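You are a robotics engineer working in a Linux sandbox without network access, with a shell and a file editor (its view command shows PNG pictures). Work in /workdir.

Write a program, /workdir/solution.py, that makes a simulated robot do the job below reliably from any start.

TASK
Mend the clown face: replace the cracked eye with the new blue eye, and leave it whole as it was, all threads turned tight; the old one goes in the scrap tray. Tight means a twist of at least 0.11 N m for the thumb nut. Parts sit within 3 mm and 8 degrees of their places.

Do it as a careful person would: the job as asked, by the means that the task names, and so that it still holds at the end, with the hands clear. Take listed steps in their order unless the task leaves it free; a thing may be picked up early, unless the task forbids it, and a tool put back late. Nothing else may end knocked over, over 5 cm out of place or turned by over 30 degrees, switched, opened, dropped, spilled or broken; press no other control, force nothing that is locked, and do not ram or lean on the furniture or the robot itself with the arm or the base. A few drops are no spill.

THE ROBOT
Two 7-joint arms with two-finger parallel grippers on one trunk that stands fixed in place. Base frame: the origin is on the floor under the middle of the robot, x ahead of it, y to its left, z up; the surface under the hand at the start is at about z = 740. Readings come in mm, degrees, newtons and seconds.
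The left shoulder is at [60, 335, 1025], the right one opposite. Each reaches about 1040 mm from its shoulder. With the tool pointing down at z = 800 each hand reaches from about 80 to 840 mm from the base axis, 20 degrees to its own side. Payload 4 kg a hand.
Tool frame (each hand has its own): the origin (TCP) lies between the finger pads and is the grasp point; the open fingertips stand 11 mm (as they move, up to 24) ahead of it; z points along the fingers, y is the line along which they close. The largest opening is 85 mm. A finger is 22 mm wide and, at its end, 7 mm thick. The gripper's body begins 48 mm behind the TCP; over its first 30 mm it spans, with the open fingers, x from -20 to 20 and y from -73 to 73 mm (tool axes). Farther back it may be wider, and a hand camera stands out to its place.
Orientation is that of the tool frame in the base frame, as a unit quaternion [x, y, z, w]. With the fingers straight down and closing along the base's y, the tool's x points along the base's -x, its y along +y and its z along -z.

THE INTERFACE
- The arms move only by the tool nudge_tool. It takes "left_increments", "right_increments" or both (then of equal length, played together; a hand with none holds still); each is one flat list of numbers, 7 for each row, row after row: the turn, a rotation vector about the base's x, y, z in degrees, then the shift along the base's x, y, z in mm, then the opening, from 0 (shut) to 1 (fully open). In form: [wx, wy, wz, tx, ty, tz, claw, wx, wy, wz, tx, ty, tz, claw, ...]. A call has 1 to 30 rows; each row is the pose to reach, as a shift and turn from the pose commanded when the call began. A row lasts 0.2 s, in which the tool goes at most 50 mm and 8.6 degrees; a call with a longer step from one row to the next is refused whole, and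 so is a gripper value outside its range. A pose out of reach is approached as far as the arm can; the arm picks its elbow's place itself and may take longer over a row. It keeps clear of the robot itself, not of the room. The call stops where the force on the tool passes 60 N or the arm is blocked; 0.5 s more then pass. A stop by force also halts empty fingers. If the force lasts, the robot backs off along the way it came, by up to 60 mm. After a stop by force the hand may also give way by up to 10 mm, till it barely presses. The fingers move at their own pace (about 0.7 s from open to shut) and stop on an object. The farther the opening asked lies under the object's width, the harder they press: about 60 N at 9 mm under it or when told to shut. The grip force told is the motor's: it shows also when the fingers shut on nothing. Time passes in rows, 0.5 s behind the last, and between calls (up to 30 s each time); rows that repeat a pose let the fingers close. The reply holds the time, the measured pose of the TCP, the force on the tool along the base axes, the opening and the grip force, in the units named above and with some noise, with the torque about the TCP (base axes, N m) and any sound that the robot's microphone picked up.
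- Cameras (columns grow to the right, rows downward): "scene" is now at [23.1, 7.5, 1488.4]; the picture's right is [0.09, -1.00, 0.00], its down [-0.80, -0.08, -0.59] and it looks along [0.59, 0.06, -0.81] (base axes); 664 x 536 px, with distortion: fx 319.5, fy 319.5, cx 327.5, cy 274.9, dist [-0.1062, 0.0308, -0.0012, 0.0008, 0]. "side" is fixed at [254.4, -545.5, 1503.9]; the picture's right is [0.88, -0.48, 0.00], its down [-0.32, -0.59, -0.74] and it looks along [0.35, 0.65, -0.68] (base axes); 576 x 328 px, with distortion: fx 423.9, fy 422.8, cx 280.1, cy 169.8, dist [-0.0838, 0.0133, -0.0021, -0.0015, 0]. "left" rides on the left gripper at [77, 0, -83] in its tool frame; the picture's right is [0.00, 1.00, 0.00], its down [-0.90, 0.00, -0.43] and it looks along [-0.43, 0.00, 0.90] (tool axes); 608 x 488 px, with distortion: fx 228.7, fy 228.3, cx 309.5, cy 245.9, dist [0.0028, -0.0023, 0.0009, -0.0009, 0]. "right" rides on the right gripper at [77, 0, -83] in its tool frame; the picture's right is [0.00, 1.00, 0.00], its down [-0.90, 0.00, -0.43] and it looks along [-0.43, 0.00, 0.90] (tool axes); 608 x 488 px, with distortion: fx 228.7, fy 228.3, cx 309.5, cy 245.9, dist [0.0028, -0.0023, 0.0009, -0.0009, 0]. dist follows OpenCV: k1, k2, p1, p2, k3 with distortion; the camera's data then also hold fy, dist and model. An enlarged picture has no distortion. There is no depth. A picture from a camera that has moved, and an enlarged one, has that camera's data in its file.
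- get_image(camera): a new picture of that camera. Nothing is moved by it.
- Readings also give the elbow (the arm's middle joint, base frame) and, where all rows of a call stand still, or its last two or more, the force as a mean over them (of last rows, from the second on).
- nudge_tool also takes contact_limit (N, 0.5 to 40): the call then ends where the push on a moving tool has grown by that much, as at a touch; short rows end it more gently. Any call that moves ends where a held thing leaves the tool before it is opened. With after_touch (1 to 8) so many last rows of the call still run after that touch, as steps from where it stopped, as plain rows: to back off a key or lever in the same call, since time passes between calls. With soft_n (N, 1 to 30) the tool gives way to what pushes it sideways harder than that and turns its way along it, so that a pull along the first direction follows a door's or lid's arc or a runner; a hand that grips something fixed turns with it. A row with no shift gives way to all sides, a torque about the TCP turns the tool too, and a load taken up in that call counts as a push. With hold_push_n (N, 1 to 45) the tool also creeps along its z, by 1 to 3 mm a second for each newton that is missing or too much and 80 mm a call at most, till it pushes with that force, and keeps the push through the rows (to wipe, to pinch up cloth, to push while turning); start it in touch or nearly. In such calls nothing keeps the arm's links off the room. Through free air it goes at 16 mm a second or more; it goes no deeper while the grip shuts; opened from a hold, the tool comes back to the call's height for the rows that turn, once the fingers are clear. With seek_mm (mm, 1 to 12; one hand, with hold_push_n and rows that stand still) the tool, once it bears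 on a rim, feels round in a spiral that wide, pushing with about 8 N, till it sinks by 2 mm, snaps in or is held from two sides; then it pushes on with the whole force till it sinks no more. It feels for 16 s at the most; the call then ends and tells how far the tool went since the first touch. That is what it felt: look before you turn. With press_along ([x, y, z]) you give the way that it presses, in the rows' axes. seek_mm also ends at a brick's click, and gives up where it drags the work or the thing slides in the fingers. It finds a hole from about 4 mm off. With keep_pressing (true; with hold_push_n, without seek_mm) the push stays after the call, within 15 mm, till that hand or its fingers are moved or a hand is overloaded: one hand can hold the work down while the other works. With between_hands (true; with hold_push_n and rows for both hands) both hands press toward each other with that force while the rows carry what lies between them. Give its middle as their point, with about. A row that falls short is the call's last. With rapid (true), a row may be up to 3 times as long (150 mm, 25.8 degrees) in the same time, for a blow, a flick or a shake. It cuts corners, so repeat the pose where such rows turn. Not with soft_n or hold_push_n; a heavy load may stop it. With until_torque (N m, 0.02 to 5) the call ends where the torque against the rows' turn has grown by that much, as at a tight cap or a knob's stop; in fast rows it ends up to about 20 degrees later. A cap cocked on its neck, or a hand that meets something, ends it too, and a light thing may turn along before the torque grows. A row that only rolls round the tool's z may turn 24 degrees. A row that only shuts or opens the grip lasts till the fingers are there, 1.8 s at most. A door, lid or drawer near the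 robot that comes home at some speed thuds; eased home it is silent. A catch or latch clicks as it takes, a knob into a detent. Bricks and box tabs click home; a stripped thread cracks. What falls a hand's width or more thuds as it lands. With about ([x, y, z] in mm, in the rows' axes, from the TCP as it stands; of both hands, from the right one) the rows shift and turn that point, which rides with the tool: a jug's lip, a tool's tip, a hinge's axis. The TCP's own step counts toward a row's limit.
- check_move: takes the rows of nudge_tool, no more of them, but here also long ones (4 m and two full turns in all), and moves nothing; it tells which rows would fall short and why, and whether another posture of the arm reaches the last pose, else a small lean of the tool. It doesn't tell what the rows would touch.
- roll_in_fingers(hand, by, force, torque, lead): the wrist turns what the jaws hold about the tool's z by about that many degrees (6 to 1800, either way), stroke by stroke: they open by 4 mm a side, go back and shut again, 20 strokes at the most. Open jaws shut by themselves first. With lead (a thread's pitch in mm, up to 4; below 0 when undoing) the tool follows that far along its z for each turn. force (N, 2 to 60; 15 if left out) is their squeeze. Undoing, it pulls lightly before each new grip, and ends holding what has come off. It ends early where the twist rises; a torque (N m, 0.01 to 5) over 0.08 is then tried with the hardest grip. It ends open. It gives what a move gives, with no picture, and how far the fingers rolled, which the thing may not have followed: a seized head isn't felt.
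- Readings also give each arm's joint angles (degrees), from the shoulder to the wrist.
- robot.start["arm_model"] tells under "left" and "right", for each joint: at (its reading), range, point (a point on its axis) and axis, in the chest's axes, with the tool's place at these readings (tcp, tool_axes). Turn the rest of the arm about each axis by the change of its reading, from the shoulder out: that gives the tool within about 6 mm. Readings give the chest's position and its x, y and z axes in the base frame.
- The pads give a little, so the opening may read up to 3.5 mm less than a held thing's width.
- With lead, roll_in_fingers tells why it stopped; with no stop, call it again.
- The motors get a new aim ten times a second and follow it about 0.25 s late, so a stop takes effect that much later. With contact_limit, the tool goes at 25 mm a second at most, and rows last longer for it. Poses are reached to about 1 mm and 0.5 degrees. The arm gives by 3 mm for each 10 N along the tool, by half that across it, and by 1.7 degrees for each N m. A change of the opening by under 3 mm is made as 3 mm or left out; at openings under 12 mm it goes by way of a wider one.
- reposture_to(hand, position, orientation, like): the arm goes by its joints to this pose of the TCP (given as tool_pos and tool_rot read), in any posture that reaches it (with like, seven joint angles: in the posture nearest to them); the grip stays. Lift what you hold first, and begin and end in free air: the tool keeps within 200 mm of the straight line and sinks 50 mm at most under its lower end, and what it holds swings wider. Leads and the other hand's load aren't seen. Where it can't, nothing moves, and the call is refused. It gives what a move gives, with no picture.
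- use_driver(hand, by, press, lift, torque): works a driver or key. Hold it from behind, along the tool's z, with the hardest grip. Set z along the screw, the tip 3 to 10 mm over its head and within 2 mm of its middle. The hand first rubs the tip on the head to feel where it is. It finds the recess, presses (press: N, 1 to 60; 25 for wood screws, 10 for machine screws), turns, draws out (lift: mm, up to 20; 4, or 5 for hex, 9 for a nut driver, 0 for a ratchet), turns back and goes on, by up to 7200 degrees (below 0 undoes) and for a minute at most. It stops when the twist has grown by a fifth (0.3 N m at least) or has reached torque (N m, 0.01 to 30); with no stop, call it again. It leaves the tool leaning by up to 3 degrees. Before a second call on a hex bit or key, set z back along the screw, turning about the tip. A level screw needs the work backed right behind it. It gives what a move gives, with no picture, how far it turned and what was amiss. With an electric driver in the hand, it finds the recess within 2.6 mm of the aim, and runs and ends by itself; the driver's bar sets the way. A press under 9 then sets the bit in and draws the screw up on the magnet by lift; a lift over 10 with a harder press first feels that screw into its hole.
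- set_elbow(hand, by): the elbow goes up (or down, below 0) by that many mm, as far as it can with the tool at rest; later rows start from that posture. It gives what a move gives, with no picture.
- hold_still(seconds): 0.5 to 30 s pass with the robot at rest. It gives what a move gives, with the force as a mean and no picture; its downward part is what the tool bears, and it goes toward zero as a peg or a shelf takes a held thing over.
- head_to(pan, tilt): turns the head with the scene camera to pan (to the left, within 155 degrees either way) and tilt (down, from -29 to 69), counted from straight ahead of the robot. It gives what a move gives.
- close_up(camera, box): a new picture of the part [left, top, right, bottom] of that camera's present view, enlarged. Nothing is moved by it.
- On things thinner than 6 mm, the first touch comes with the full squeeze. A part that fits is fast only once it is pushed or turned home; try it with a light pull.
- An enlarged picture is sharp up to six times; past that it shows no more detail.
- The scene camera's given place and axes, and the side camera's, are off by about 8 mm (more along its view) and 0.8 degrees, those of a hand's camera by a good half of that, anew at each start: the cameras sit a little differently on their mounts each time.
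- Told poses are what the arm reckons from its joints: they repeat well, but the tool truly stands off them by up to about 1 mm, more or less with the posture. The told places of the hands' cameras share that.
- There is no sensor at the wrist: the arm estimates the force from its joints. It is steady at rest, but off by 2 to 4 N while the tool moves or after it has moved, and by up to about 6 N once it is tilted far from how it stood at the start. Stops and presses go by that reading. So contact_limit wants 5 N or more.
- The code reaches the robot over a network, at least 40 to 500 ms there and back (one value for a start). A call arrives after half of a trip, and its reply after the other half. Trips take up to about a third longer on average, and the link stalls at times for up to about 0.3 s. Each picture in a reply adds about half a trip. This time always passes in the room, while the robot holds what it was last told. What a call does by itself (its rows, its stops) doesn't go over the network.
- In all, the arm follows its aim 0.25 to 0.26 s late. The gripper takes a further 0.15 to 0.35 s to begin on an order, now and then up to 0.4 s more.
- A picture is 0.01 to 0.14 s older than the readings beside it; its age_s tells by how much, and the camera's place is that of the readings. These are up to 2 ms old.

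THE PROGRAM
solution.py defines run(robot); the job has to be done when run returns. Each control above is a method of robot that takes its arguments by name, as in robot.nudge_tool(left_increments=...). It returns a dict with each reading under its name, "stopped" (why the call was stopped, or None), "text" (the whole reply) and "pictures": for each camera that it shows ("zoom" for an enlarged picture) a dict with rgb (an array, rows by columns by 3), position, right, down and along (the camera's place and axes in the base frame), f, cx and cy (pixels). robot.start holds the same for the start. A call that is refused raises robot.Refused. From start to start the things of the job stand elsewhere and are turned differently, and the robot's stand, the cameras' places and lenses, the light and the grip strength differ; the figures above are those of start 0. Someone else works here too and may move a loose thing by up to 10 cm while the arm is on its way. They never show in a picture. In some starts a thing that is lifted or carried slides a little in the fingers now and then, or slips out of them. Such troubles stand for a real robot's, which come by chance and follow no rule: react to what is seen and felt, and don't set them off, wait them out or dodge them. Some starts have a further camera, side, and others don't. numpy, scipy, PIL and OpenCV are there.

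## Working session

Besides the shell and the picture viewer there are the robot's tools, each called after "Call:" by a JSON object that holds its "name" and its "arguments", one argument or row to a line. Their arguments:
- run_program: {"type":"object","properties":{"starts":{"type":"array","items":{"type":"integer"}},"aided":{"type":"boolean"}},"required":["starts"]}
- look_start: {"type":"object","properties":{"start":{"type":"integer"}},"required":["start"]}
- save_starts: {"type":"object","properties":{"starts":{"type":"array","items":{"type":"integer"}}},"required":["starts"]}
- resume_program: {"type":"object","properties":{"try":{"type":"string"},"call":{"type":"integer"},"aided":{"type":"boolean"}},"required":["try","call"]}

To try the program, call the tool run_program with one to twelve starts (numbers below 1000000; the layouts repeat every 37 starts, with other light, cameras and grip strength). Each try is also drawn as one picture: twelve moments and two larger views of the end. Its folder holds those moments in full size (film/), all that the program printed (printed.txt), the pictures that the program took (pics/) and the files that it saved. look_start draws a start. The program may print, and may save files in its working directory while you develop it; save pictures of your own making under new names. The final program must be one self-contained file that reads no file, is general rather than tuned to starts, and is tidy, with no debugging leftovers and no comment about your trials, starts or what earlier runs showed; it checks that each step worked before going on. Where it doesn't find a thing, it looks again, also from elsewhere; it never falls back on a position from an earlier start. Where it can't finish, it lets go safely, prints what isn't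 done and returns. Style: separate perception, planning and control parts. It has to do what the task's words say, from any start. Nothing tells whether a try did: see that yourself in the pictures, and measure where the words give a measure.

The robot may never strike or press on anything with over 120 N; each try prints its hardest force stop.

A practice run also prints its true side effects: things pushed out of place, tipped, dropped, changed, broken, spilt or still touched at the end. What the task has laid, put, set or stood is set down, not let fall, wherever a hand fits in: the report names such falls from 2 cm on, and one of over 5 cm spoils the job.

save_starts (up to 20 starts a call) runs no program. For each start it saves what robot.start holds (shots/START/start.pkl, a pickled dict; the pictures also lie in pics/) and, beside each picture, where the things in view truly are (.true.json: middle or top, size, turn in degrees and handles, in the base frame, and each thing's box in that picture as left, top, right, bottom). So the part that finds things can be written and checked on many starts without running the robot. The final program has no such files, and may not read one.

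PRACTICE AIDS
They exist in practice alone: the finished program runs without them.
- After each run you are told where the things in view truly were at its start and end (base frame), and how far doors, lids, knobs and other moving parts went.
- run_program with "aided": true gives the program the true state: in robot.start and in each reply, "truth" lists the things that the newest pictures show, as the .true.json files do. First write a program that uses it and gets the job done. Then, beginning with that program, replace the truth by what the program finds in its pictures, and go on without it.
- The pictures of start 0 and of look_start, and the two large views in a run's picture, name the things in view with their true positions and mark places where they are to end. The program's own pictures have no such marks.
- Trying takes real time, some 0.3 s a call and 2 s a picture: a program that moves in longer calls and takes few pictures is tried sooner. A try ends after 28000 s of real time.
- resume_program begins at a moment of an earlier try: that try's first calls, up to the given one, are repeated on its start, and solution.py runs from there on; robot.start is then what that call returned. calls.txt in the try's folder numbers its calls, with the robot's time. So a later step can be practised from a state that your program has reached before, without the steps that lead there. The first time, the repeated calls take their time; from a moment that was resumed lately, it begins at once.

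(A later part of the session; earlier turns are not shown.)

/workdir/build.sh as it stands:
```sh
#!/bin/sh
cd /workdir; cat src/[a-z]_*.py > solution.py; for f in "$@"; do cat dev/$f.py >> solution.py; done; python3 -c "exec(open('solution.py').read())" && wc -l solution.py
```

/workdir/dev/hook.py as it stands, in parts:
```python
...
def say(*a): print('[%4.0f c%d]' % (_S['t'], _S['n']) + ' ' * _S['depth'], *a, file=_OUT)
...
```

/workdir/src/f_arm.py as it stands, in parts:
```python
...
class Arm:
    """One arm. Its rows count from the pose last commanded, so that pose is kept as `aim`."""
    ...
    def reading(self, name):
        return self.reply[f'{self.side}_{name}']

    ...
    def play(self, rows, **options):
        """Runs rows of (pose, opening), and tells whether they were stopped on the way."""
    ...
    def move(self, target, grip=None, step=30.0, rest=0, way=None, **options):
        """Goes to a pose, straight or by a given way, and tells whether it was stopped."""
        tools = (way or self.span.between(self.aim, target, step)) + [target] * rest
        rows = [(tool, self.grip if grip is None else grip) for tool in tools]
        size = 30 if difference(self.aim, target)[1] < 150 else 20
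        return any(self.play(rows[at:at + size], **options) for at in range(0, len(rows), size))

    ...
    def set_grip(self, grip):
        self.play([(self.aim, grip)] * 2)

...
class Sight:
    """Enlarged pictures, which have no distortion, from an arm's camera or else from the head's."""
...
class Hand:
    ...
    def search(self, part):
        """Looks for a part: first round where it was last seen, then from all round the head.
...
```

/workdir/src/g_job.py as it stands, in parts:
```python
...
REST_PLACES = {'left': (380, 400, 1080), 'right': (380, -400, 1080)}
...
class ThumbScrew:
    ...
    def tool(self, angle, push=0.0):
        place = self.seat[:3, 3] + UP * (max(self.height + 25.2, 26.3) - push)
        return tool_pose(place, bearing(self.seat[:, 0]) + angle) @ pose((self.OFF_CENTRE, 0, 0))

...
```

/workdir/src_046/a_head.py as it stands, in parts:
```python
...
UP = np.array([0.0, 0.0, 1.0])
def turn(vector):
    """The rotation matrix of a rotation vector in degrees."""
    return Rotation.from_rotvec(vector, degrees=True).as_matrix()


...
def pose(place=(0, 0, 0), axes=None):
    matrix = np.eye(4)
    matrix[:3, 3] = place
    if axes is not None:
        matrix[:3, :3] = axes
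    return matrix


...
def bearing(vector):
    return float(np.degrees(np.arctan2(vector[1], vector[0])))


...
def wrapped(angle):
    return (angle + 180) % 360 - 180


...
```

Call:
{"name": "run_program", "arguments": {
  "starts": [226,119,42,166,162,120,78,192,235,53,187,86],
  "aided": true
}}

```text
start 226: the program ran to its end; ended at 581 s after 382 calls; force stops 0; side effects: none; picture: runs/054_start226/film.png
truly, at the start (base frame, mm): blue eye middle [614.0, 53.0, 804.0], turned -90.0 degrees; blue eye middle [562.0, 183.0, 757.0], turned 152.0 degrees; face plate middle [605.0, 35.0, 818.0], turned -90.0 degrees; cracked eye middle [614.0, 17.0, 804.0], turned -90.0 degrees; mend scrap top [528.0, -114.0, 744.0], turned -97.0 degrees; pinned hair strip middle [485.0, 354.0, 756.0], turned 0.0 degrees; pinned hair strip middle [541.0, 354.0, 756.0], turned 0.0 degrees; pinned hair strip middle [597.0, 354.0, 756.0], turned 0.0 degrees; scrap tray middle [528.0, -114.0, 751.0], turned -97.0 degrees; pinned hair strip middle [653.0, 354.0, 756.0], turned 0.0 degrees; pinned hair strip middle [709.0, 354.0, 756.0], turned 0.0 degrees; pinned hair strip middle [765.0, 354.0, 756.0], turned 0.0 degrees; leaflet middle [830.0, -28.0, 873.0], turned -106.0 degrees
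truly, at the end (base frame, mm): blue eye middle [614.0, 54.0, 804.0], turned -90.0 degrees; blue eye middle [615.0, 18.0, 804.0], turned -148.0 degrees; eye clamp middle [602.0, 36.0, 798.0], turned -88.0 degrees; thumb nut middle [584.0, 35.0, 808.0], turned -165.0 degrees; face plate middle [435.0, 34.0, 766.0], turned -94.0 degrees; cracked eye middle [530.0, -115.0, 761.0], turned -147.0 degrees; mend scrap top [528.0, -114.0, 744.0], turned -97.0 degrees; pinned hair strip middle [485.0, 354.0, 756.0], turned 0.0 degrees; pinned hair strip middle [541.0, 354.0, 756.0], turned 0.0 degrees; pinned hair strip middle [597.0, 354.0, 756.0], turned 0.0 degrees; pinned hair strip middle [653.0, 354.0, 756.0], turned 0.0 degrees
Gave up: probe done. Not done: snapping the face plate on; making sure that the cracked eye is in the tray.

start 119: the program ran to its end; ended at 617 s after 407 calls; force stops 0; side effects: none; picture: runs/054_start119/film.png
truly, at the start (base frame, mm): blue eye middle [664.0, 3.0, 804.0], turned -90.0 degrees; blue eye middle [763.0, -31.0, 757.0], turned -134.0 degrees; face plate middle [655.0, -15.0, 818.0], turned -90.0 degrees; cracked eye middle [664.0, -33.0, 804.0], turned -90.0 degrees; mend scrap top [666.0, 123.0, 744.0], turned -51.0 degrees; pinned hair strip middle [535.0, 304.0, 756.0], turned 0.0 degrees; pinned hair strip middle [591.0, 304.0, 756.0], turned 0.0 degrees; pinned hair strip middle [647.0, 304.0, 756.0], turned 0.0 degrees; scrap tray middle [666.0, 123.0, 751.0], turned -51.0 degrees
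truly, at the end (base frame, mm): blue eye middle [664.0, 3.0, 804.0], turned -90.0 degrees; blue eye middle [664.0, -33.0, 804.0], turned 176.0 degrees; eye clamp middle [652.0, -15.0, 798.0], turned -89.0 degrees; thumb nut middle [634.0, -15.0, 808.0], turned -165.0 degrees; face plate middle [655.0, -174.0, 766.0], turned -91.0 degrees; cracked eye middle [667.0, 125.0, 761.0], turned -30.0 degrees; mend scrap top [666.0, 123.0, 744.0], turned -51.0 degrees; doll eye box middle [535.0, 720.0, 748.0], turned -6.0 degrees
Gave up: probe done. Not done: snapping the face plate on; making sure that the cracked eye is in the tray.

start 42: the program ran to its end; ended at 607 s after 395 calls; force stops 0; side effects: none; picture: runs/054_start42/film.png
truly, at the start (base frame, mm): blue eye middle [614.0, -47.0, 804.0], turned -90.0 degrees; blue eye middle [495.0, -12.0, 757.0], turned 64.0 degrees; face plate middle [605.0, -65.0, 818.0], turned -90.0 degrees; cracked eye middle [614.0, -83.0, 804.0], turned -90.0 degrees; mend scrap top [588.0, 87.0, 744.0], turned -121.0 degrees; pinned hair strip middle [485.0, 254.0, 756.0], turned 0.0 degrees; pinned hair strip middle [541.0, 254.0, 756.0], turned 0.0 degrees; scrap tray middle [588.0, 87.0, 751.0], turned -121.0 degrees; pinned hair strip middle [597.0, 254.0, 756.0], turned 0.0 degrees; pinned hair strip middle [653.0, 254.0, 756.0], turned 0.0 degrees; leaflet middle [816.0, -118.0, 873.0], turned -89.0 degrees; pinned hair strip middle [709.0, 254.0, 756.0], turned 0.0 degrees
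truly, at the end (base frame, mm): blue eye middle [614.0, -47.0, 804.0], turned -90.0 degrees; blue eye middle [614.0, -83.0, 804.0], turned 14.0 degrees; eye clamp middle [602.0, -65.0, 798.0], turned -89.0 degrees; thumb nut middle [584.0, -65.0, 808.0], turned 150.0 degrees; face plate middle [604.0, -225.0, 766.0], turned -91.0 degrees; cracked eye middle [588.0, 87.0, 761.0], turned -41.0 degrees; mend scrap top [588.0, 87.0, 744.0], turned -121.0 degrees; doll eye box middle [485.0, 670.0, 748.0], turned -6.0 degrees; purple doll t-shirt middle [633.0, -552.0, 761.0], its own corners (two of the hem, then the upper outer ends) [[572.0, -631.0, 742.0], [622.0, -616.0, 762.0], [727.0, -631.0, 743.0], [596.0, -459.0, 741.0]], the middle of its top edge [720.0, -581.0, 748.0], 26% lying open; lace card middle [595.0, 672.0, 748.0], turned 3.0 degrees
Gave up: probe done. Not done: snapping the face plate on; making sure that the cracked eye is in the tray.

start 166: the program ran to its end; ended at 604 s after 382 calls; force stops 0; side effects: none; picture: runs/054_start166/film.png
truly, at the start (base frame, mm): blue eye middle [714.0, 103.0, 804.0], turned -90.0 degrees; blue eye middle [694.0, -32.0, 757.0], turned 84.0 degrees; face plate middle [705.0, 85.0, 818.0], turned -90.0 degrees; mend scrap top [527.0, 29.0, 744.0], turned -60.0 degrees; scrap tray middle [527.0, 29.0, 751.0], turned -60.0 degrees; pinned hair strip middle [585.0, 404.0, 756.0], turned 0.0 degrees; pinned hair strip middle [641.0, 404.0, 756.0], turned 0.0 degrees
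truly, at the end (base frame, mm): blue eye middle [714.0, 103.0, 804.0], turned -90.0 degrees; blue eye middle [714.0, 68.0, 804.0], turned 145.0 degrees; eye clamp middle [702.0, 86.0, 798.0], turned -89.0 degrees; thumb nut middle [684.0, 85.0, 808.0], turned 59.0 degrees; face plate middle [545.0, 185.0, 766.0], turned -88.0 degrees; cracked eye middle [528.0, 29.0, 761.0], turned -150.0 degrees; mend scrap top [527.0, 29.0, 744.0], turned -60.0 degrees; pinned hair strip middle [585.0, 404.0, 756.0], turned 0.0 degrees; pinned hair strip middle [641.0, 404.0, 756.0], turned 0.0 degrees; pinned hair strip middle [697.0, 404.0, 756.0], turned 0.0 degrees
Gave up: probe done. Not done: snapping the face plate on; making sure that the cracked eye is in the tray.

start 162: the program ran to its end; ended at 661 s after 390 calls; force stops 0; side effects: none; picture: runs/054_start162/film.png
truly, at the start (base frame, mm): blue eye middle [614.0, 103.0, 804.0], turned -90.0 degrees; blue eye middle [606.0, -18.0, 757.0], turned -109.0 degrees; face plate middle [605.0, 85.0, 818.0], turned -90.0 degrees; cracked eye middle [614.0, 67.0, 804.0], turned -90.0 degrees; mend scrap top [579.0, 246.0, 744.0], turned 142.0 degrees; pinned hair strip middle [485.0, 404.0, 756.0], turned 0.0 degrees; pinned hair strip middle [541.0, 404.0, 756.0], turned 0.0 degrees; pinned hair strip middle [597.0, 404.0, 756.0], turned 0.0 degrees; pinned hair strip middle [653.0, 404.0, 756.0], turned 0.0 degrees; scrap tray middle [579.0, 246.0, 751.0], turned 142.0 degrees; pinned hair strip middle [709.0, 404.0, 756.0], turned 0.0 degrees; pinned hair strip middle [765.0, 404.0, 756.0], turned 0.0 degrees; purple doll t-shirt middle [633.0, -402.0, 761.0], its own corners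 (two of the hem, then the upper outer ends) [[572.0, -481.0, 742.0], [622.0, -466.0, 762.0], [727.0, -481.0, 743.0], [596.0, -309.0, 741.0]], the middle of its top edge [720.0, -431.0, 748.0], 26% lying open
truly, at the end (base frame, mm): blue eye middle [614.0, 103.0, 804.0], turned -90.0 degrees; blue eye middle [615.0, 67.0, 804.0], turned -48.0 degrees; eye clamp middle [602.0, 85.0, 798.0], turned -89.0 degrees; thumb nut middle [584.0, 85.0, 808.0], turned -30.0 degrees; face plate middle [434.0, 85.0, 766.0], turned -90.0 degrees; cracked eye middle [578.0, 246.0, 761.0], turned -148.0 degrees; mend scrap top [579.0, 246.0, 744.0], turned 142.0 degrees; pinned hair strip middle [485.0, 404.0, 756.0], turned 0.0 degrees; pinned hair strip middle [541.0, 404.0, 756.0], turned 0.0 degrees; pinned hair strip middle [597.0, 404.0, 756.0], turned 0.0 degrees; scrap tray middle [579.0, 246.0, 751.0], turned 142.0 degrees; pinned hair strip middle [653.0, 404.0, 756.0], turned 0.0 degrees
Gave up: probe done. Not done: snapping the face plate on; making sure that the cracked eye is in the tray.

start 120: the program ran to its end; ended at 814 s after 508 calls; force stops 0; side effects: none; picture: runs/054_start120/film.png
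truly, at the start (base frame, mm): blue eye middle [627.0, 150.0, 757.0], turned -8.0 degrees; face plate middle [605.0, -15.0, 818.0], turned -90.0 degrees; mend scrap top [582.0, -158.0, 744.0], turned -146.0 degrees; pinned hair strip middle [485.0, 304.0, 756.0], turned 0.0 degrees; scrap tray middle [582.0, -158.0, 751.0], turned -146.0 degrees; pinned hair strip middle [541.0, 304.0, 756.0], turned 0.0 degrees; pinned hair strip middle [597.0, 304.0, 756.0], turned 0.0 degrees; pinned hair strip middle [653.0, 304.0, 756.0], turned 0.0 degrees
truly, at the end (base frame, mm): blue eye middle [614.0, 3.0, 804.0], turned -90.0 degrees; blue eye middle [614.0, -32.0, 804.0], turned -37.0 degrees; eye clamp middle [602.0, -15.0, 798.0], turned -89.0 degrees; thumb nut middle [584.0, -15.0, 808.0], turned 15.0 degrees; face plate middle [434.0, -14.0, 766.0], turned -88.0 degrees; cracked eye middle [582.0, -157.0, 761.0], turned -36.0 degrees; mend scrap top [582.0, -158.0, 744.0], turned -146.0 degrees; doll eye box middle [485.0, 720.0, 748.0], turned -6.0 degrees; purple doll t-shirt middle [633.0, -502.0, 761.0], its own corners (two of the hem, then the upper outer ends) [[572.0, -581.0, 742.0], [622.0, -566.0, 762.0], [727.0, -581.0, 743.0], [596.0, -409.0, 741.0]], the middle of its top edge [720.0, -531.0, 748.0], 26% lying open
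Gave up: probe done. Not done: snapping the face plate on; making sure that the cracked eye is in the tray.

start 78: the program ran to its end; ended at 649 s after 414 calls; force stops 0; side effects: none; picture: runs/054_start78/film.png
truly, at the start (base frame, mm): blue eye middle [614.0, 53.0, 804.0], turned -90.0 degrees; blue eye middle [562.0, 183.0, 757.0], turned 152.0 degrees; face plate middle [605.0, 35.0, 818.0], turned -90.0 degrees; cracked eye middle [614.0, 17.0, 804.0], turned -90.0 degrees; mend scrap top [528.0, -114.0, 744.0], turned -97.0 degrees; pinned hair strip middle [485.0, 354.0, 756.0], turned 0.0 degrees; pinned hair strip middle [541.0, 354.0, 756.0], turned 0.0 degrees; pinned hair strip middle [597.0, 354.0, 756.0], turned 0.0 degrees; pinned hair strip middle [653.0, 354.0, 756.0], turned 0.0 degrees; pinned hair strip middle [709.0, 354.0, 756.0], turned 0.0 degrees; scrap tray middle [528.0, -114.0, 751.0], turned -97.0 degrees; pinned hair strip middle [765.0, 354.0, 756.0], turned 0.0 degrees
truly, at the end (base frame, mm): blue eye middle [614.0, 53.0, 804.0], turned -90.0 degrees; blue eye middle [614.0, 17.0, 804.0], turned 112.0 degrees; eye clamp middle [602.0, 35.0, 798.0], turned -89.0 degrees; thumb nut middle [584.0, 35.0, 808.0], turned -166.0 degrees; face plate middle [435.0, 35.0, 766.0], turned -89.0 degrees; cracked eye middle [529.0, -115.0, 761.0], turned -47.0 degrees; mend scrap top [528.0, -114.0, 744.0], turned -97.0 degrees; pinned hair strip middle [485.0, 354.0, 756.0], turned 0.0 degrees; pinned hair strip middle [541.0, 354.0, 756.0], turned 0.0 degrees; pinned hair strip middle [597.0, 354.0, 756.0], turned 0.0 degrees; pinned hair strip middle [653.0, 354.0, 756.0], turned 0.0 degrees
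Gave up: probe done. Not done: snapping the face plate on; making sure that the cracked eye is in the tray.

start 192: the program ran to its end; ended at 722 s after 392 calls; force stops 0; side effects: none; picture: runs/054_start192/film.png
truly, at the start (base frame, mm): blue eye middle [664.0, 53.0, 804.0], turned -90.0 degrees; blue eye middle [495.0, 137.0, 757.0], turned -37.0 degrees; face plate middle [655.0, 35.0, 818.0], turned -90.0 degrees; mend scrap top [713.0, -84.0, 744.0], turned 7.0 degrees; pinned hair strip middle [535.0, 354.0, 756.0], turned 0.0 degrees; pinned hair strip middle [591.0, 354.0, 756.0], turned 0.0 degrees; pinned hair strip middle [647.0, 354.0, 756.0], turned 0.0 degrees; scrap tray middle [713.0, -84.0, 751.0], turned 7.0 degrees
truly, at the end (base frame, mm): blue eye middle [664.0, 53.0, 804.0], turned -90.0 degrees; blue eye middle [664.0, 17.0, 804.0], turned 24.0 degrees; eye clamp middle [652.0, 35.0, 798.0], turned -89.0 degrees; thumb nut middle [634.0, 35.0, 808.0], turned 150.0 degrees; face plate middle [485.0, 25.0, 766.0], turned -91.0 degrees; cracked eye middle [712.0, -84.0, 761.0], turned -180.0 degrees; mend scrap top [713.0, -84.0, 744.0], turned 7.0 degrees; pinned hair strip middle [535.0, 354.0, 756.0], turned 0.0 degrees; pinned hair strip middle [591.0, 354.0, 756.0], turned 0.0 degrees; pinned hair strip middle [647.0, 354.0, 756.0], turned 0.0 degrees
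Gave up: probe done. Not done: snapping the face plate on; making sure that the cracked eye is in the tray.

start 235: the program ran to its end; ended at 625 s after 411 calls; force stops 0; side effects: none; picture: runs/054_start235/film.png
truly, at the start (base frame, mm): blue eye middle [668.0, -14.0, 757.0], turned -150.0 degrees; face plate middle [655.0, -115.0, 818.0], turned -90.0 degrees; cracked eye middle [664.0, -133.0, 804.0], turned -90.0 degrees; mend scrap top [467.0, -76.0, 744.0], turned 50.0 degrees; pinned hair strip middle [535.0, 204.0, 756.0], turned 0.0 degrees; pinned hair strip middle [591.0, 204.0, 756.0], turned 0.0 degrees; scrap tray middle [467.0, -76.0, 751.0], turned 50.0 degrees; pinned hair strip middle [647.0, 204.0, 756.0], turned 0.0 degrees; pinned hair strip middle [703.0, 204.0, 756.0], turned 0.0 degrees; pinned hair strip middle [759.0, 204.0, 756.0], turned 0.0 degrees
truly, at the end (base frame, mm): blue eye middle [665.0, -97.0, 804.0], turned -90.0 degrees; blue eye middle [665.0, -133.0, 804.0], turned 160.0 degrees; eye clamp middle [652.0, -114.0, 798.0], turned -89.0 degrees; thumb nut middle [634.0, -115.0, 808.0], turned -76.0 degrees; face plate middle [654.0, -274.0, 766.0], turned -90.0 degrees; cracked eye middle [466.0, -76.0, 761.0], turned -41.0 degrees; mend scrap top [467.0, -76.0, 744.0], turned 50.0 degrees; doll eye box middle [535.0, 620.0, 748.0], turned -6.0 degrees
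Gave up: probe done. Not done: snapping the face plate on; making sure that the cracked eye is in the tray.

start 53: the program ran to its end; ended at 585 s after 382 calls; force stops 0; side effects: none; picture: runs/054_start53/film.png
truly, at the start (base frame, mm): blue eye middle [614.0, -47.0, 804.0], turned -90.0 degrees; blue eye middle [656.0, -184.0, 757.0], turned 80.0 degrees; face plate middle [605.0, -65.0, 818.0], turned -90.0 degrees; cracked eye middle [614.0, -83.0, 804.0], turned -90.0 degrees; mend scrap top [448.0, -94.0, 744.0], turned -85.0 degrees; scrap tray middle [448.0, -94.0, 751.0], turned -85.0 degrees; purple doll t-shirt middle [633.0, -552.0, 761.0], its own corners (two of the hem, then the upper outer ends) [[572.0, -631.0, 742.0], [622.0, -616.0, 762.0], [727.0, -631.0, 743.0], [596.0, -459.0, 741.0]], the middle of its top edge [720.0, -581.0, 748.0], 26% lying open; leaflet middle [793.0, -141.0, 873.0], turned -90.0 degrees; pinned hair strip middle [485.0, 254.0, 756.0], turned 0.0 degrees; pinned hair strip middle [541.0, 254.0, 756.0], turned 0.0 degrees
truly, at the end (base frame, mm): blue eye middle [614.0, -46.0, 804.0], turned -90.0 degrees; blue eye middle [614.0, -82.0, 804.0], turned 30.0 degrees; eye clamp middle [601.0, -64.0, 798.0], turned -88.0 degrees; thumb nut middle [584.0, -65.0, 808.0], turned -120.0 degrees; face plate middle [545.0, -225.0, 766.0], turned -90.0 degrees; cracked eye middle [449.0, -94.0, 761.0], turned -45.0 degrees; mend scrap top [448.0, -94.0, 744.0], turned -85.0 degrees; doll eye box middle [485.0, 670.0, 748.0], turned -6.0 degrees; purple doll t-shirt middle [633.0, -552.0, 761.0], its own corners (two of the hem, then the upper outer ends) [[572.0, -631.0, 742.0],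 [622.0, -616.0, 762.0], [727.0, -631.0, 743.0], [596.0, -459.0, 741.0]], the middle of its top edge [720.0, -581.0, 748.0], 26% lying open; lace card middle [595.0, 672.0, 748.0], turned 3.0 degrees
Gave up: probe done. Not done: snapping the face plate on; making sure that the cracked eye is in the tray.

start 187: the program ran to its end; ended at 739 s after 405 calls; force stops 0; side effects: none; picture: runs/054_start187/film.png
truly, at the start (base frame, mm): blue eye middle [664.0, -47.0, 804.0], turned -90.0 degrees; blue eye middle [743.0, 31.0, 757.0], turned -15.0 degrees; face plate middle [655.0, -65.0, 818.0], turned -90.0 degrees; cracked eye middle [664.0, -83.0, 804.0], turned -90.0 degrees; mend scrap top [682.0, -218.0, 744.0], turned 5.0 degrees; scrap tray middle [682.0, -218.0, 751.0], turned 5.0 degrees; pinned hair strip middle [535.0, 254.0, 756.0], turned 0.0 degrees; pinned hair strip middle [591.0, 254.0, 756.0], turned 0.0 degrees; pinned hair strip middle [647.0, 254.0, 756.0], turned 0.0 degrees; pinned hair strip middle [703.0, 254.0, 756.0], turned 0.0 degrees; purple doll t-shirt middle [683.0, -552.0, 761.0], its own corners (two of the hem, then the upper outer ends) [[622.0, -631.0, 742.0], [672.0, -616.0, 762.0], [777.0, -631.0, 743.0], [646.0, -459.0, 741.0]], the middle of its top edge [770.0, -581.0, 748.0], 26% lying open
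truly, at the end (base frame, mm): blue eye middle [664.0, -46.0, 804.0], turned -90.0 degrees; blue eye middle [665.0, -83.0, 804.0], turned -95.0 degrees; eye clamp middle [652.0, -65.0, 798.0], turned -88.0 degrees; thumb nut middle [634.0, -65.0, 808.0], turned 105.0 degrees; face plate middle [485.0, -65.0, 766.0], turned -90.0 degrees; cracked eye middle [682.0, -218.0, 761.0], turned -45.0 degrees; mend scrap top [682.0, -218.0, 744.0], turned 5.0 degrees; doll eye box middle [535.0, 670.0, 748.0], turned -6.0 degrees
Gave up: probe done. Not done: snapping the face plate on; making sure that the cracked eye is in the tray.

start 86: the program ran to its end; ended at 638 s after 387 calls; force stops 0; side effects: none; picture: runs/054_start86/film.png
truly, at the start (base frame, mm): blue eye middle [664.0, 103.0, 804.0], turned -90.0 degrees; blue eye middle [750.0, 124.0, 757.0], turned -104.0 degrees; face plate middle [655.0, 85.0, 818.0], turned -90.0 degrees; mend scrap top [621.0, -55.0, 744.0], turned -114.0 degrees; scrap tray middle [621.0, -55.0, 751.0], turned -114.0 degrees; pinned hair strip middle [535.0, 404.0, 756.0], turned 0.0 degrees; pinned hair strip middle [591.0, 404.0, 756.0], turned 0.0 degrees
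truly, at the end (base frame, mm): blue eye middle [664.0, 103.0, 804.0], turned -90.0 degrees; blue eye middle [664.0, 68.0, 804.0], turned -43.0 degrees; eye clamp middle [652.0, 85.0, 798.0], turned -89.0 degrees; thumb nut middle [634.0, 85.0, 808.0], turned -120.0 degrees; face plate middle [485.0, 86.0, 766.0], turned -90.0 degrees; cracked eye middle [622.0, -56.0, 761.0], turned -154.0 degrees; mend scrap top [621.0, -55.0, 744.0], turned -114.0 degrees; pinned hair strip middle [535.0, 404.0, 756.0], turned 0.0 degrees; pinned hair strip middle [591.0, 404.0, 756.0], turned 0.0 degrees; pinned hair strip middle [647.0, 404.0, 756.0], turned 0.0 degrees
Gave up: probe done. Not done: snapping the face plate on; making sure that the cracked eye is in the tray.
```

```bash
cd /workdir; cat > /tmp/pr.py <<'E'
import glob,re,sys,numpy as np
for d in sorted(glob.glob('runs/%s*/out.txt'%sys.argv[1])):
    L=open(d).read().split('\n')
    for i,l in enumerate(L):
        if l.strip().endswith('tighten'):
            seq=[];g=0
            for k,x in enumerate(L[i+1:]):
                if '> nudge' not in x: break
                m=re.search(r'g ([\d.]+) yaw (-?[\d.]+)',x); y=(float(m[2])+180)%360-180; g=max(g,float(m[1]))
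                seq.append('%d'%(38-15*(k%3)-y) if 'stopped' in x else '-')
            print(d[5:-8].replace('start',''),'g%d'%g,' '.join(seq))
    P=[l for l in L if 'PROBE' in l]
    if len(P)==2:
        b=np.mean([float(x) for x in re.findall(r':(-?[\d.]+)',P[0])])
        D=np.array([(float(a),float(t)) for a,t in re.findall(r'(-?\d+):(-?[\d.]+)',P[1])])
        tail=D[D[:,0]>55,1].mean() if (D[:,0]>55).any() else np.nan
        print('    free %.2f tail %.2f | still: %s |'%(b,tail,D[D[:,0]<=0,1]),' '.join('%d:%.2f'%(a,D[(D[:,0]>a)&(D[:,0]<=a+8),1].mean()) for a in range(0,64,8) if ((D[:,0]>a)&(D[:,0]<=a+8)).any()))
    print('   ',[l[:120] for l in L if 'crack' in l and 'heard' in l or 'SETBACK' in l and 'probe' not in l])
E
python3 /tmp/pr.py 054; python3 dev/sm.py 054 | grep "##" | cut -c1-170
```

```text
054_119 g32 - - - - 14 46 35
    free -0.06 tail -0.07 | still: [-0.41] | 0:-0.19 8:-0.11 16:-0.14 24:-0.04 32:0.03 40:-0.07 48:-0.08 56:-0.02
    []
054_120 g50 - - - 44 43 4
    free -0.01 tail nan | still: [-0.11 -0.07  0.   -0.02  0.04  0.05  0.01 -0.1  -0.24 -0.32] | 0:-0.36 8:-0.24 16:-0.04 24:0.04 32:0.01 40:0.02 48:-0.04
    ['[ 371 c214]   !! SETBACK the part slipped out of the fingers']
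054_162 g39 3 29 - 1 7 14
    free -0.05 tail nan | still: [-0.16 -0.31] | 0:-0.15 8:-0.25 16:-0.13 24:-0.04 32:-0.03 40:-0.12
    []
054_166 g61 0 19 5
    free 0.02 tail -0.06 | still: [] | 0:-0.33 8:-0.29 16:-0.23 24:-0.14 32:-0.09 40:-0.04 48:-0.03 56:-0.04
    []
054_187 g54 7 - - - - - 54 39 1
    free 0.01 tail nan | still: [-0.23 -0.16 -0.04 -0.09  0.02  0.16  0.19  0.02 -0.11 -0.27] | 0:-0.26 8:-0.13 16:-0.06 24:0.07 32:0.06 40:0.13 48:0.19
    []
054_192 g35 - - 10 6 1
    free 0.02 tail nan | still: [-0.04] | 0:-0.08 8:-0.15 16:-0.03 24:-0.03 32:0.01 40:0.10
    []
054_226 g34 8 20 6
    free -0.01 tail 0.00 | still: [] | 0:-0.14 8:-0.06 16:0.05 24:0.05 32:-0.02 40:0.01 48:0.04 56:0.04
    []
054_235 g37 - 26 - 1 19 11
    free 0.05 tail 0.08 | still: [] | 0:-0.14 8:-0.05 16:-0.01 24:0.06 32:0.02 40:-0.01 48:-0.03 56:0.05
    ['[ 354 c210]   !! SETBACK the eye clamp is not where it should be']
054_42 g32 - 52 1 21
    free 0.06 tail -0.04 | still: [-0.01 -0.01 -0.18 -0.28] | 0:-0.20 8:-0.04 16:-0.08 24:-0.01 32:0.03 40:-0.05 48:-0.08 56:-0.03
    []
054_53 g64 8 0 2
    free 0.12 tail 0.13 | still: [-0.11  0.03  0.15  0.14  0.15  0.14  0.01 -0.09 -0.17] | 0:-0.21 8:0.01 16:0.10 24:0.23 32:0.03 40:0.08 48:-0.01 56:0.13
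    []
054_78 g42 - - 42 26 12
    free 0.08 tail -0.05 | still: [-0.05 -0.15 -0.24] | 0:-0.38 8:-0.22 16:-0.06 24:-0.01 32:0.04 40:0.05 48:-0.04 56:-0.04
    ['[ 242 c131]   !! SETBACK the thumb nut does not come off']
054_86 g35 67 - 16 2 5
    free -0.04 tail nan | still: [-0.16 -0.12] | 0:-0.09 8:-0.16 16:-0.07 24:-0.05 32:-0.01 40:-0.08
    []
## 054_start42 [ 607 c395]  Gave up: probe done. Not done: snapping  cal 0.96 snap  | pPa0.3 nPa-0.0 cPa-0.1 eSc0.5 eSe-0.3 cSe0.2 nSe-0.5 | 67/-0.08 32/-0.02 22/-0.1
## 054_start53 [ 585 c382]  Gave up: probe done. Not done: snapping  cal 0.95 snap  | pPa0.3 nPa1.2 cPa-0.2 eSc0.4 eSe-0.2 cSe0.1 nSe-0.5 | 8/0.1 16/0.08 33/-0.03
## 054_start78 [ 649 c414]  Gave up: probe done. Not done: snapping  cal 0.99 snap  | pPa-0.0 nPa0.2 cPa-0.0 eSc0.2 eSe-0.3 cSe-0.0 nSe-0.9 | 72/0.1 27/0.02 27/-0.01
## 054_start86 [ 638 c387]  Gave up: probe done. Not done: snapping  cal 0.99 snap  | pPa-0.1 nPa-0.5 cPa-0.3 eSc0.2 eSe0.0 cSe0.0 nSe-0.8 | 68/-0.07 46/0.05 3/-0.23 20/0
## 054_start119 [ 617 c407]  Gave up: probe done. Not done: snapping  cal 0.97 snap  | pPa-0.1 nPa-0.1 cPa-0.2 eSc0.6 eSe-0.3 cSe-0.2 nSe-0.6 | 29/-0.04 76/0.04 36/-0.03
## 054_start120 [ 814 c508]  Gave up: probe done. Not done: snapping  cal 0.97 snap  | pPa-0.4 nPa0.1 cPa0.1 eSc0.5 ePa-0.1 eSe-0.8 cSe0.0 nSe-0.9 | 44/-0.12 58/-0.24 34/
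## 054_start162 [ 661 c390]  Gave up: probe done. Not done: snapping  cal 0.99 snap  | pPa0.1 nPa0.6 cPa-0.0 eSc0.3 eSe-0.7 cSe-0.3 nSe-0.9 | 3/-0.15 45/-0.23 1/-0.17 22/
## 054_start166 [ 604 c382]  Gave up: probe done. Not done: snapping  cal 0.99 snap  | pPa0.4 nPa0.6 cPa-0.2 eSc0.2 eSe-0.2 cSe0.1 nSe-0.7 | -0/-0.04 34/-0.25 36/-0.22
## 054_start187 [ 738 c405]  Gave up: probe done. Not done: snapping  cal 0.97 snap  | pPa0.5 nPa0.8 cPa-0.0 eSc0.3 eSe-0.0 cSe0.2 nSe-0.9 | 7/-0.12 55/0.0 55/-0.08 31/-0
## 054_start192 [ 722 c392]  Gave up: probe done. Not done: snapping  cal 0.99 snap  | pPa0.1 nPa-0.0 cPa-0.2 eSc0.4 eSe-0.4 cSe-0.1 nSe-0.8 | 40/-0.1 6/0.04 17/-0.09
## 054_start226 [ 581 c382]  Gave up: probe done. Not done: snapping  cal 0.99 snap  | pPa-0.0 nPa0.4 cPa0.1 eSc0.1 eSe-0.6 cSe-0.4 nSe-0.8 | 9/0.01 36/-0.09 36/-0.17
## 054_start235 [ 625 c411]  Gave up: probe done. Not done: snapping  cal 0.97 snap  | pPa-0.1 nPa0.3 cPa-0.2 eSc0.2 eSe-0.3 cSe0.2 nSe-0.8 | 42/0.05 2/0.04 35/-0.02 42/0
```

```bash
cd /workdir; cp dev/x.py dev/probe.py; cat > dev/x.py <<'E'
def _run(robot):
    arms = {side: Arm(robot, side) for side in REST_PLACES}
    a = min(arms.values(), key=lambda a: a.tool[2, 3])
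    def nut():
        r = robot.close_up(camera=a.side, box=[250, 250, 350, 330])
        return [t for t in r.get('truth', []) if 'nut' in t['name']][0]['yaw']
    base = a.aim
    about = base @ pose((-5, 0, 0))
    y0 = bearing(base[:, 1]) - 90
    def at(angle): return pose(about[:3, 3], turn(UP * (angle - y0)) @ about[:3, :3]) @ pose((5, 0, 0))
    def stroke(first, twist, step=4, grip=8):
        a.move(at(first), 24); a.set_grip(grip); n0 = nut(); t0 = a.reading('ft_torque')[2]; g = a.reading('grip_force')
        st = a.play([(at(x), grip) for x in (np.arange(first, -38, -step) - step)[:30]], **({'until_torque': twist} if twist else {}))
        went = wrapped(first - bearing(a.tool[:, 1]) + 90); t1 = a.reading('ft_torque')[2]; n1 = nut()
        a.set_grip(24)
        say('STROKE from %d twist %s step %s g%.0f: stopped %s after %.0f, Tz %.2f -> %.2f, nut %s %s %s' % (first, twist, step, g, st, went, t0, t1, n0, n1, nut()))
    for first in (38, 23, 8): stroke(first, .28)
    for first in (38, 23, 8): stroke(first, .4)
    for first in (38, 23): stroke(first, None)
    for first in (38, 30, 23, 15, 8, 0): stroke(first, .28)
    for first in (38, 38): stroke(first, None, grip=12)
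    for first in (38, 23, 8): stroke(first, .4, 2)
E
./build.sh hook x; rm -f out.txt
```

```text
2107 solution.py
```

Call:
{"name": "resume_program", "arguments": {
  "try": "048_start226",
  "call": 303,
  "aided": true
}}

```text
start 226: the program ran to its end; ended at 705 s after 133 calls; force stops 0; side effects: none; picture: runs/055_start226/film.png
truly, at the start (base frame, mm): blue eye middle [614.0, 53.0, 804.0], turned -90.0 degrees; blue eye middle [562.0, 183.0, 757.0], turned 152.0 degrees; face plate middle [605.0, 35.0, 818.0], turned -90.0 degrees; cracked eye middle [614.0, 17.0, 804.0], turned -90.0 degrees; mend scrap top [528.0, -114.0, 744.0], turned -97.0 degrees; pinned hair strip middle [485.0, 354.0, 756.0], turned 0.0 degrees; pinned hair strip middle [541.0, 354.0, 756.0], turned 0.0 degrees; pinned hair strip middle [597.0, 354.0, 756.0], turned 0.0 degrees; scrap tray middle [528.0, -114.0, 751.0], turned -97.0 degrees; pinned hair strip middle [653.0, 354.0, 756.0], turned 0.0 degrees; pinned hair strip middle [709.0, 354.0, 756.0], turned 0.0 degrees; pinned hair strip middle [765.0, 354.0, 756.0], turned 0.0 degrees; leaflet middle [830.0, -28.0, 873.0], turned -106.0 degrees
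truly, at the end (base frame, mm): blue eye middle [614.0, 53.0, 804.0], turned -90.0 degrees; blue eye middle [614.0, 17.0, 804.0], turned -149.0 degrees; eye clamp middle [602.0, 34.0, 797.0], turned -91.0 degrees; thumb nut middle [584.0, 35.0, 807.0], turned 18.0 degrees; face plate middle [434.0, 35.0, 766.0], turned -91.0 degrees; cracked eye middle [530.0, -114.0, 761.0], turned -146.0 degrees; mend scrap top [528.0, -114.0, 744.0], turned -97.0 degrees; scrap tray middle [528.0, -114.0, 751.0], turned -97.0 degrees; leaflet middle [830.0, -28.0, 873.0], turned -106.0 degrees; pinned hair strip middle [597.0, 354.0, 756.0], turned 0.0 degrees; pinned hair strip middle [541.0, 354.0, 756.0], turned 0.0 degrees; pinned hair strip middle [653.0, 354.0, 756.0], turned 0.0 degrees; pinned hair strip middle [485.0, 354.0, 756.0], turned 0.0 degrees; pinned hair strip middle [709.0, 354.0, 756.0], turned 0.0 degrees; pinned hair strip middle [765.0, 354.0, 756.0], turned 0.0 degrees
```

```bash
cd /workdir; grep STROKE runs/055_start226/out.txt
```

```text
[ 551 c7] STROKE from 38 twist 0.28 step 4 g34: stopped True after 36, Tz 0.10 -> -0.04, nut 30.0 26.0 26.0
[ 558 c14] STROKE from 23 twist 0.28 step 4 g33: stopped True after 21, Tz 0.01 -> -0.08, nut 26.0 25.0 25.0
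[ 564 c21] STROKE from 8 twist 0.28 step 4 g32: stopped True after 7, Tz -0.01 -> 0.03, nut 25.0 24.0 24.0
[ 575 c28] STROKE from 38 twist 0.4 step 4 g33: stopped False after 76, Tz 0.10 -> 0.00, nut 24.0 23.0 23.0
[ 585 c35] STROKE from 23 twist 0.4 step 4 g31: stopped False after 64, Tz 0.18 -> -0.07, nut 23.0 22.0 22.0
[ 594 c42] STROKE from 8 twist 0.4 step 4 g31: stopped False after 48, Tz 0.04 -> 0.00, nut 22.0 22.0 22.0
[ 606 c49] STROKE from 38 twist None step 4 g30: stopped False after 76, Tz 0.06 -> 0.04, nut 22.0 21.0 21.0
[ 615 c56] STROKE from 23 twist None step 4 g31: stopped False after 64, Tz 0.03 -> 0.02, nut 21.0 21.0 21.0
[ 623 c63] STROKE from 38 twist 0.28 step 4 g29: stopped True after 7, Tz 0.06 -> -0.04, nut 21.0 21.0 21.0
[ 628 c70] STROKE from 30 twist 0.28 step 4 g34: stopped True after 1, Tz 0.03 -> -0.02, nut 21.0 21.0 21.0
[ 635 c77] STROKE from 23 twist 0.28 step 4 g33: stopped True after 27, Tz 0.03 -> -0.06, nut 21.0 21.0 21.0
[ 641 c84] STROKE from 15 twist 0.28 step 4 g34: stopped True after 17, Tz 0.06 -> -0.19, nut 21.0 21.0 21.0
[ 648 c91] STROKE from 8 twist 0.28 step 4 g34: stopped True after 13, Tz -0.04 -> -0.01, nut 21.0 20.0 20.0
[ 653 c98] STROKE from 0 twist 0.28 step 4 g31: stopped True after 3, Tz -0.11 -> -0.09, nut 20.0 20.0 20.0
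[ 663 c105] STROKE from 38 twist None step 4 g20: stopped False after 76, Tz 0.11 -> 0.03, nut 20.0 20.0 20.0
[ 676 c112] STROKE from 38 twist None step 4 g20: stopped False after 76, Tz 0.08 -> -0.11, nut 20.0 20.0 20.0
[ 683 c119] STROKE from 38 twist 0.4 step 2 g33: stopped True after 3, Tz -0.03 -> -0.01, nut 20.0 20.0 20.0
[ 697 c126] STROKE from 23 twist 0.4 step 2 g31: stopped False after 60, Tz 0.06 -> 0.13, nut 20.0 18.0 18.0
[ 705 c133] STROKE from 8 twist 0.4 step 2 g34: stopped True after 15, Tz -0.05 -> 0.12, nut 18.0 18.0 18.0
```

```bash
cd /workdir
cp -r src src_054; cat src/b_shapes.py; python3 -m pyflakes --version
```

```text
# An outline is a closed curve, or the silhouette of a convex solid, with a material inside it
# (None: any edge will do). It is seen only while the part's top faces the camera by at least the
# cosine `facing` (below 0: its underside), and only where the solids in `behind` don't cover it.
Outline = namedtuple('Outline', 'points material solid facing behind', defaults=(False, 0.0, ()))

# The hand, in the tool frame.

FINGERS_DOWN = np.diag([-1.0, 1.0, -1.0])
CAMERA_IN_TOOL = pose((77, 0, -83), turn((0, -25.54, 0)) @ turn((0, 0, 90)))
PINCH_AHEAD = 16.0
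WIDE_OPEN = 85.0
BEHIND_THE_FINGERS = [corners((-20, 20), (-73, 73), (-48, -78)),
                      corners((45, 100), (-25, 25), (-68, -110)),
                      lathe([(48, -78), (48, -160), (60, -200), (60, -320)], step=25)]


def tool_pose(place, yaw=0.0, lean=0.0, roll=0.0):
    """The tool pointing down, leant toward its camera, rolled toward a finger, and then yawed."""
    axes = Rotation.from_euler('ZXY', (yaw, roll, -lean), degrees=True).as_matrix()
    return pose(place, axes @ FINGERS_DOWN)


def backed(tool, distance):
    return tool @ pose((0, 0, -distance))


def tip_reach(opening):
    """How far the fingertips stand ahead of the TCP: the fingers swing on links as they close."""
    return 11.4 + 57.15 * (np.sqrt(1 - (opening / 114.3 - 0.096) ** 2) - 0.7604)


def pad_solid(opening, side):
    tip = tip_reach(opening)
    bend = np.radians(np.linspace(0, 90, 6))
    edge = np.vstack([np.c_[5.8 + 5.2 * np.cos(bend), tip - 5.2 + 5.2 * np.sin(bend)],
                      [11, tip - 37.5]])
    return np.array([(way * x, side * (opening / 2 + y), z)
                     for x, z in edge for way in (1, -1) for y in (0, 6.5)])


def link_solids(opening, side):
    """The back of a finger and the two links that carry it."""
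    tip, half = tip_reach(opening), opening / 2
    return [corners((-8, 8), side * np.array([half + 7, half + 14.5]), (tip - 7, tip - 45)),
            np.vstack([corners((-14, 14), side * np.array([half + 3, half + 20]), [tip - 35]),
                       corners((-20, 20), side * np.array([half + 1, half + 12]), [tip - 50]),
                       corners((-20, 20), side * np.array([6, 20]), [-75])]),
            np.vstack([corners((-12, 12), side * np.array([half + 10, half + 30]), [tip - 41]),
                       corners((-12, 12), side * np.array([half + 20, half + 35]), [tip - 52]),
                       corners((-12, 12), side * np.array([48, 68]), [-85])])]


def finger_solids(opening):
    return [solid for side in (1, -1)
            for solid in (pad_solid(opening, side), *link_solids(opening, side))]


def hand_in_view(opening):
    """Solids that cover all that the hand's camera sees of the hand."""
    return [corners((-30, 30), (-55, 55), (-54, -80)),
            *finger_solids(opening - 0.8), *finger_solids(opening + 2)]


@lru_cache(None)
def hand_points(opening):
    return np.vstack([*(wire(solid) for solid in finger_solids(opening)),
                      *(wire(solid, 8.0) for solid in BEHIND_THE_FINGERS)])


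HAND_HULL = hand_points(28)[ConvexHull(hand_points(28)).vertices]


def pad_outlines(opening):
    return [Outline(pad_solid(opening, side), 'dark', True, behind=link_solids(opening, side))
            for side in (1, -1)]


# The parts. Each frame has its origin on the part's underside; x points from chin to brow.


class Part:
    """A loose thing: how it looks, what room it takes and how it is held.

    `patch` tells the material by which it is searched for, the middle of that patch and the range
    of its area; `sure` is the share of its outline that has to be seen. A round part may also rest
    on its side or on its top, in the poses `lying` and `overturned`. Any other is looked for in its
    `stances`, and both kinds at some `tilts` from these. `pinch` is the point between the pads,
    `floor` the least height of the fingertips, `width` the opening when it is held, `spins` the
    ways round it can be held, and `depth` how far it has to rise to leave its seat.
    """

    def __init__(self, name, shape, solids, patch, sure=0.55, lying=None, overturned=None,
                 stances=(np.eye(4),), tilts=range(0, 181, 30), pinch=(0, 0, 0), floor=0.0,
                 width=0.0, spins=range(0, 360, 10), depth=0.0):
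        self.name, self.shape, self.solids, self.sure = name, shape, solids, sure
        self.lying, self.is_round = lying, lying is not None
        self.stances, self.tilts = stances, tilts
        self.standing = [np.eye(4)] + ([] if overturned is None else [overturned])
        self.material, self.middle, self.areas = patch
        self.pinch, self.floor, self.width = np.array(pinch, float), floor, width
        self.spins, self.depth = spins, depth
        self.points = np.vstack([wire(solid) for solid in solids])
        self.centre = (self.points.min(0) + self.points.max(0)) / 2
        self.radius = np.linalg.norm(self.points - self.centre, axis=1).max()


def make_plate():
    middle = np.array([-7.9, 0.0, 42.3])
    nose = lathe(dome(9.5, 11, middle[2], -70), middle[:2])
    across = np.linspace(-0.9, 0.9, 25)
    mouth = np.vstack([np.c_[-32.0 + 11.3 * across ** 2, 14.15 * across, 28.65 + 2.6 * across ** 2],
                       np.c_[-25.6 + 4.9 * across ** 2, -14.15 * across, np.full(25, 31.4)]])
    rounding = [(np.cos(angle) ** 0.69, 31.2 * np.sin(angle) ** 0.69)
                for angle in np.radians(np.arange(0, 89, 8))]
    shell = lathe(rounding, step=0.08) * [47.6, 42.6, 1]
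    coarse = lathe(rounding[::2], step=0.35) * [47.6, 42.6, 1]
    return Part('face plate',
                [Outline(nose, 'red', True), Outline(mouth, 'red', facing=0.2, behind=[nose]),
                 Outline(shell, None, True, behind=[nose])],
                [coarse, lathe(dome(9.5, 11, middle[2], -70)[::4], middle[:2], 5)],
                ('red', middle, (130, 520)), tilts=(0, 25, 50),
                pinch=middle + UP * 0.7, floor=33, width=18.8, depth=36)


def make_overturned(plate):
    """The face plate as it looks when it has fallen on its nose: a bowl with a thin rim."""
    rims = [arc(1, 0, step=0.02) * size for size in ((47.2, 42.2, 0), (44.3, 39.4, 0))]
    return Part(plate.name, [Outline(rim, None, facing=-0.35) for rim in rims], plate.solids,
                ('skin', (0, 0, 9), (3000, 9000)), sure=0.65, tilts=(125, 150))


def make_nut():
    wheel, collar = [(9.68, 2.1), (9.68, 10.5)], [(6.75, 0), (6.75, 2.1)]
    body, foot = lathe(wheel, step=0.7), lathe(collar, step=0.7)
    return Part('thumb nut',
                [Outline(body, 'brass', True, behind=[foot]),
                 Outline(foot, 'brass', True, behind=[body]),
                 *(Outline(arc(radius, height, step=0.6), None, facing=facing)
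                   for radius, height, facing in ((3.32, 10.5, 0.3), (9.54, 10.5, 0.3),
                                                  (3.32, 0, -0.3), (9.54, 2.1, -0.3))),
                 Outline(arc(6.75, 2.1, step=0.3), None, facing=-0.3, behind=[foot * 0.96])],
                [lathe([collar[0], *wheel], step=4)], ('brass', (0, 0, 6), (130, 520)),
                lying=pose((0, 0, 8.7), turn((0, 90, 0))),
                overturned=pose((0, 0, 10.5), turn((0, 180, 0))),
                pinch=(0, 0, 9.5), floor=1.4, width=18.4, depth=8)


def make_clamp():
    rim = np.vstack([arc(8.9, 9, (0, 0), 177, 90, 0.8),
                     np.linspace((0, 8.9, 9), (16.5, 8.9, 9), 20),
                     arc(13.76, 9, (29.7, 17.95), 205, -55, 0.8),
                     np.linspace((37.5, 4, 9), (38.5, 0.4, 9), 4)])
    rings = [(29.7, side * 17.95) for side in (1, -1)]
    return Part('eye clamp',
                [Outline(mirrored(rim), 'grey', facing=0.3),
                 Outline(arc(3.69, 9, step=0.5), None, facing=0.3),
                 *(Outline(arc(10.6, 9, ring, step=0.8), None, facing=0.3) for ring in rings)],
                [prism(np.vstack([arc(8.9, 0, step=4), arc(8.9, 0, (29.7, 0), step=4)]), 9),
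                 *(prism(arc(13.76, 0, ring, step=5), 9) for ring in rings)],
                ('slate', (22, 0, 8), (700, 2300)), tilts=(0, 25, 50),
                pinch=(2, 0, 9.5), floor=1.2, width=18.0, spins=(0, 180), depth=30)


def make_upended(clamp):
    """The eye clamp as it looks when it stands on edge: on its tail and a ring, or both rings."""
    solids = clamp.solids
    shape = [Outline(solid, 'dark', True, behind=solids[:index] + solids[index + 1:])
             for index, solid in enumerate(solids)]
    stances = [pose(UP * height, turn((0, 90, 0))) @ spun(-foot)
               for foot, height in ((129.2, 8.9), (0, 43.5))]
    return Part(clamp.name, shape, solids, ('slate', (22, 0, 4.5), (300, 1600)), sure=0.6,
                stances=stances, tilts=())


def make_eye(name, iris):
    profile = [(9.96, 5.8), *dome(9.96, 5.9, 28.1)]
    body = lathe(profile, step=0.7)
    flange = lathe([(10.6, 0), (11.92, 1.8), (11.92, 5.8)], step=0.7)
    return Part(name,
                [Outline(body, None, True, behind=[flange]),
                 Outline(flange, None, True, behind=[body]),
                 Outline(arc(11.92, 5.8, step=0.7), None, facing=0.2, behind=[body]),
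                 Outline(arc(10.6, 0, step=0.7), None, facing=-0.2),
                 Outline(arc(6.62, 33, step=0.6), iris, facing=0.55),
                 Outline(arc(2.62, 34.5, step=0.5), 'shade', facing=0.55)],
                [lathe([profile[0], *profile[1::3]], step=4), lathe([(12, 0), (12, 5.8)], step=4)],
                ('pale', (0, 0, 18), (110, 1100)), 0.6, pose((0, 0, 12.4), turn((0, 95, 0))),
                pinch=(0, 0, 23.7), floor=8, width=19.8, depth=9)


def make_tray():
    quarter = arc(8, 0, (34.5, 26.7), 0, 91, 1.5)
    rim = np.vstack([quarter * [x, y, 1] for x in (1, -1) for y in (1, -1)])
    body = np.vstack([rim * [0.93, 0.92, 1], rim + UP * 21])
    walls = [corners((-42.5, 42.5), side * np.array([30, 35]), (0, 22)) for side in (1, -1)]
    walls += [corners(side * np.array([37.5, 42.5]), (-35, 35), (0, 22)) for side in (1, -1)]
    return Part('scrap tray', [Outline(body, 'grey', True)],
                [corners((-40, 40), (-32, 32), (0, 4)), *walls],
                ('slate', (0, 0, 14), (3000, 9500)), sure=0.37)


def make_head():
    """The solids of the fixed head, in the frame of the face plate that sits on it."""
    edge = arc(1, 0, step=0.3)
    rim = [prism(np.vstack([pair * [47, 42, 1], pair * [40, 35, 1]]), 4.5)
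           for pair in np.stack([edge, np.roll(edge, 1, 0)], axis=1)]
    return [corners((-67, 56), (-55, 55), (-52, -41)), corners((-60, -40), (-20, 20), (-45, -8)),
            corners((-25, 5), (-48, 48), (-25, -3)), prism(edge * [48, 43, 1] - UP * 40, 39.6),
            lathe([(3, 0), (3, 20.7)], (-21, 0), 3), *rim]


PLATE, NUT, CLAMP, TRAY = make_plate(), make_nut(), make_clamp(), make_tray()
OLD_EYE, NEW_EYE = make_eye('cracked eye', 'grey'), make_eye('new eye', 'blue')
GOOD_EYE = make_eye('good eye', 'blue')
BOWL = make_overturned(PLATE)
GUISES = {PLATE: [PLATE, BOWL], CLAMP: [CLAMP, make_upended(CLAMP)]}
HEAD_SOLIDS = make_head()

# Where the parts sit in the head.
HEAD_ABOVE_TABLE = 52.3
CLAMP_SEAT = pose((-21, 0, 0.7))
NUT_SEAT = pose((-21, 0, 9.7))
SOCKETS = [pose((8.7, side * 18, -5)) for side in (1, -1)]
THREAD_LENGTH = 6.2
LOOSE_NUT_HEIGHT = 6.8
TRAY_FLOOR = pose((0, 0, 4))
python3.13: No module named pyflakes
```

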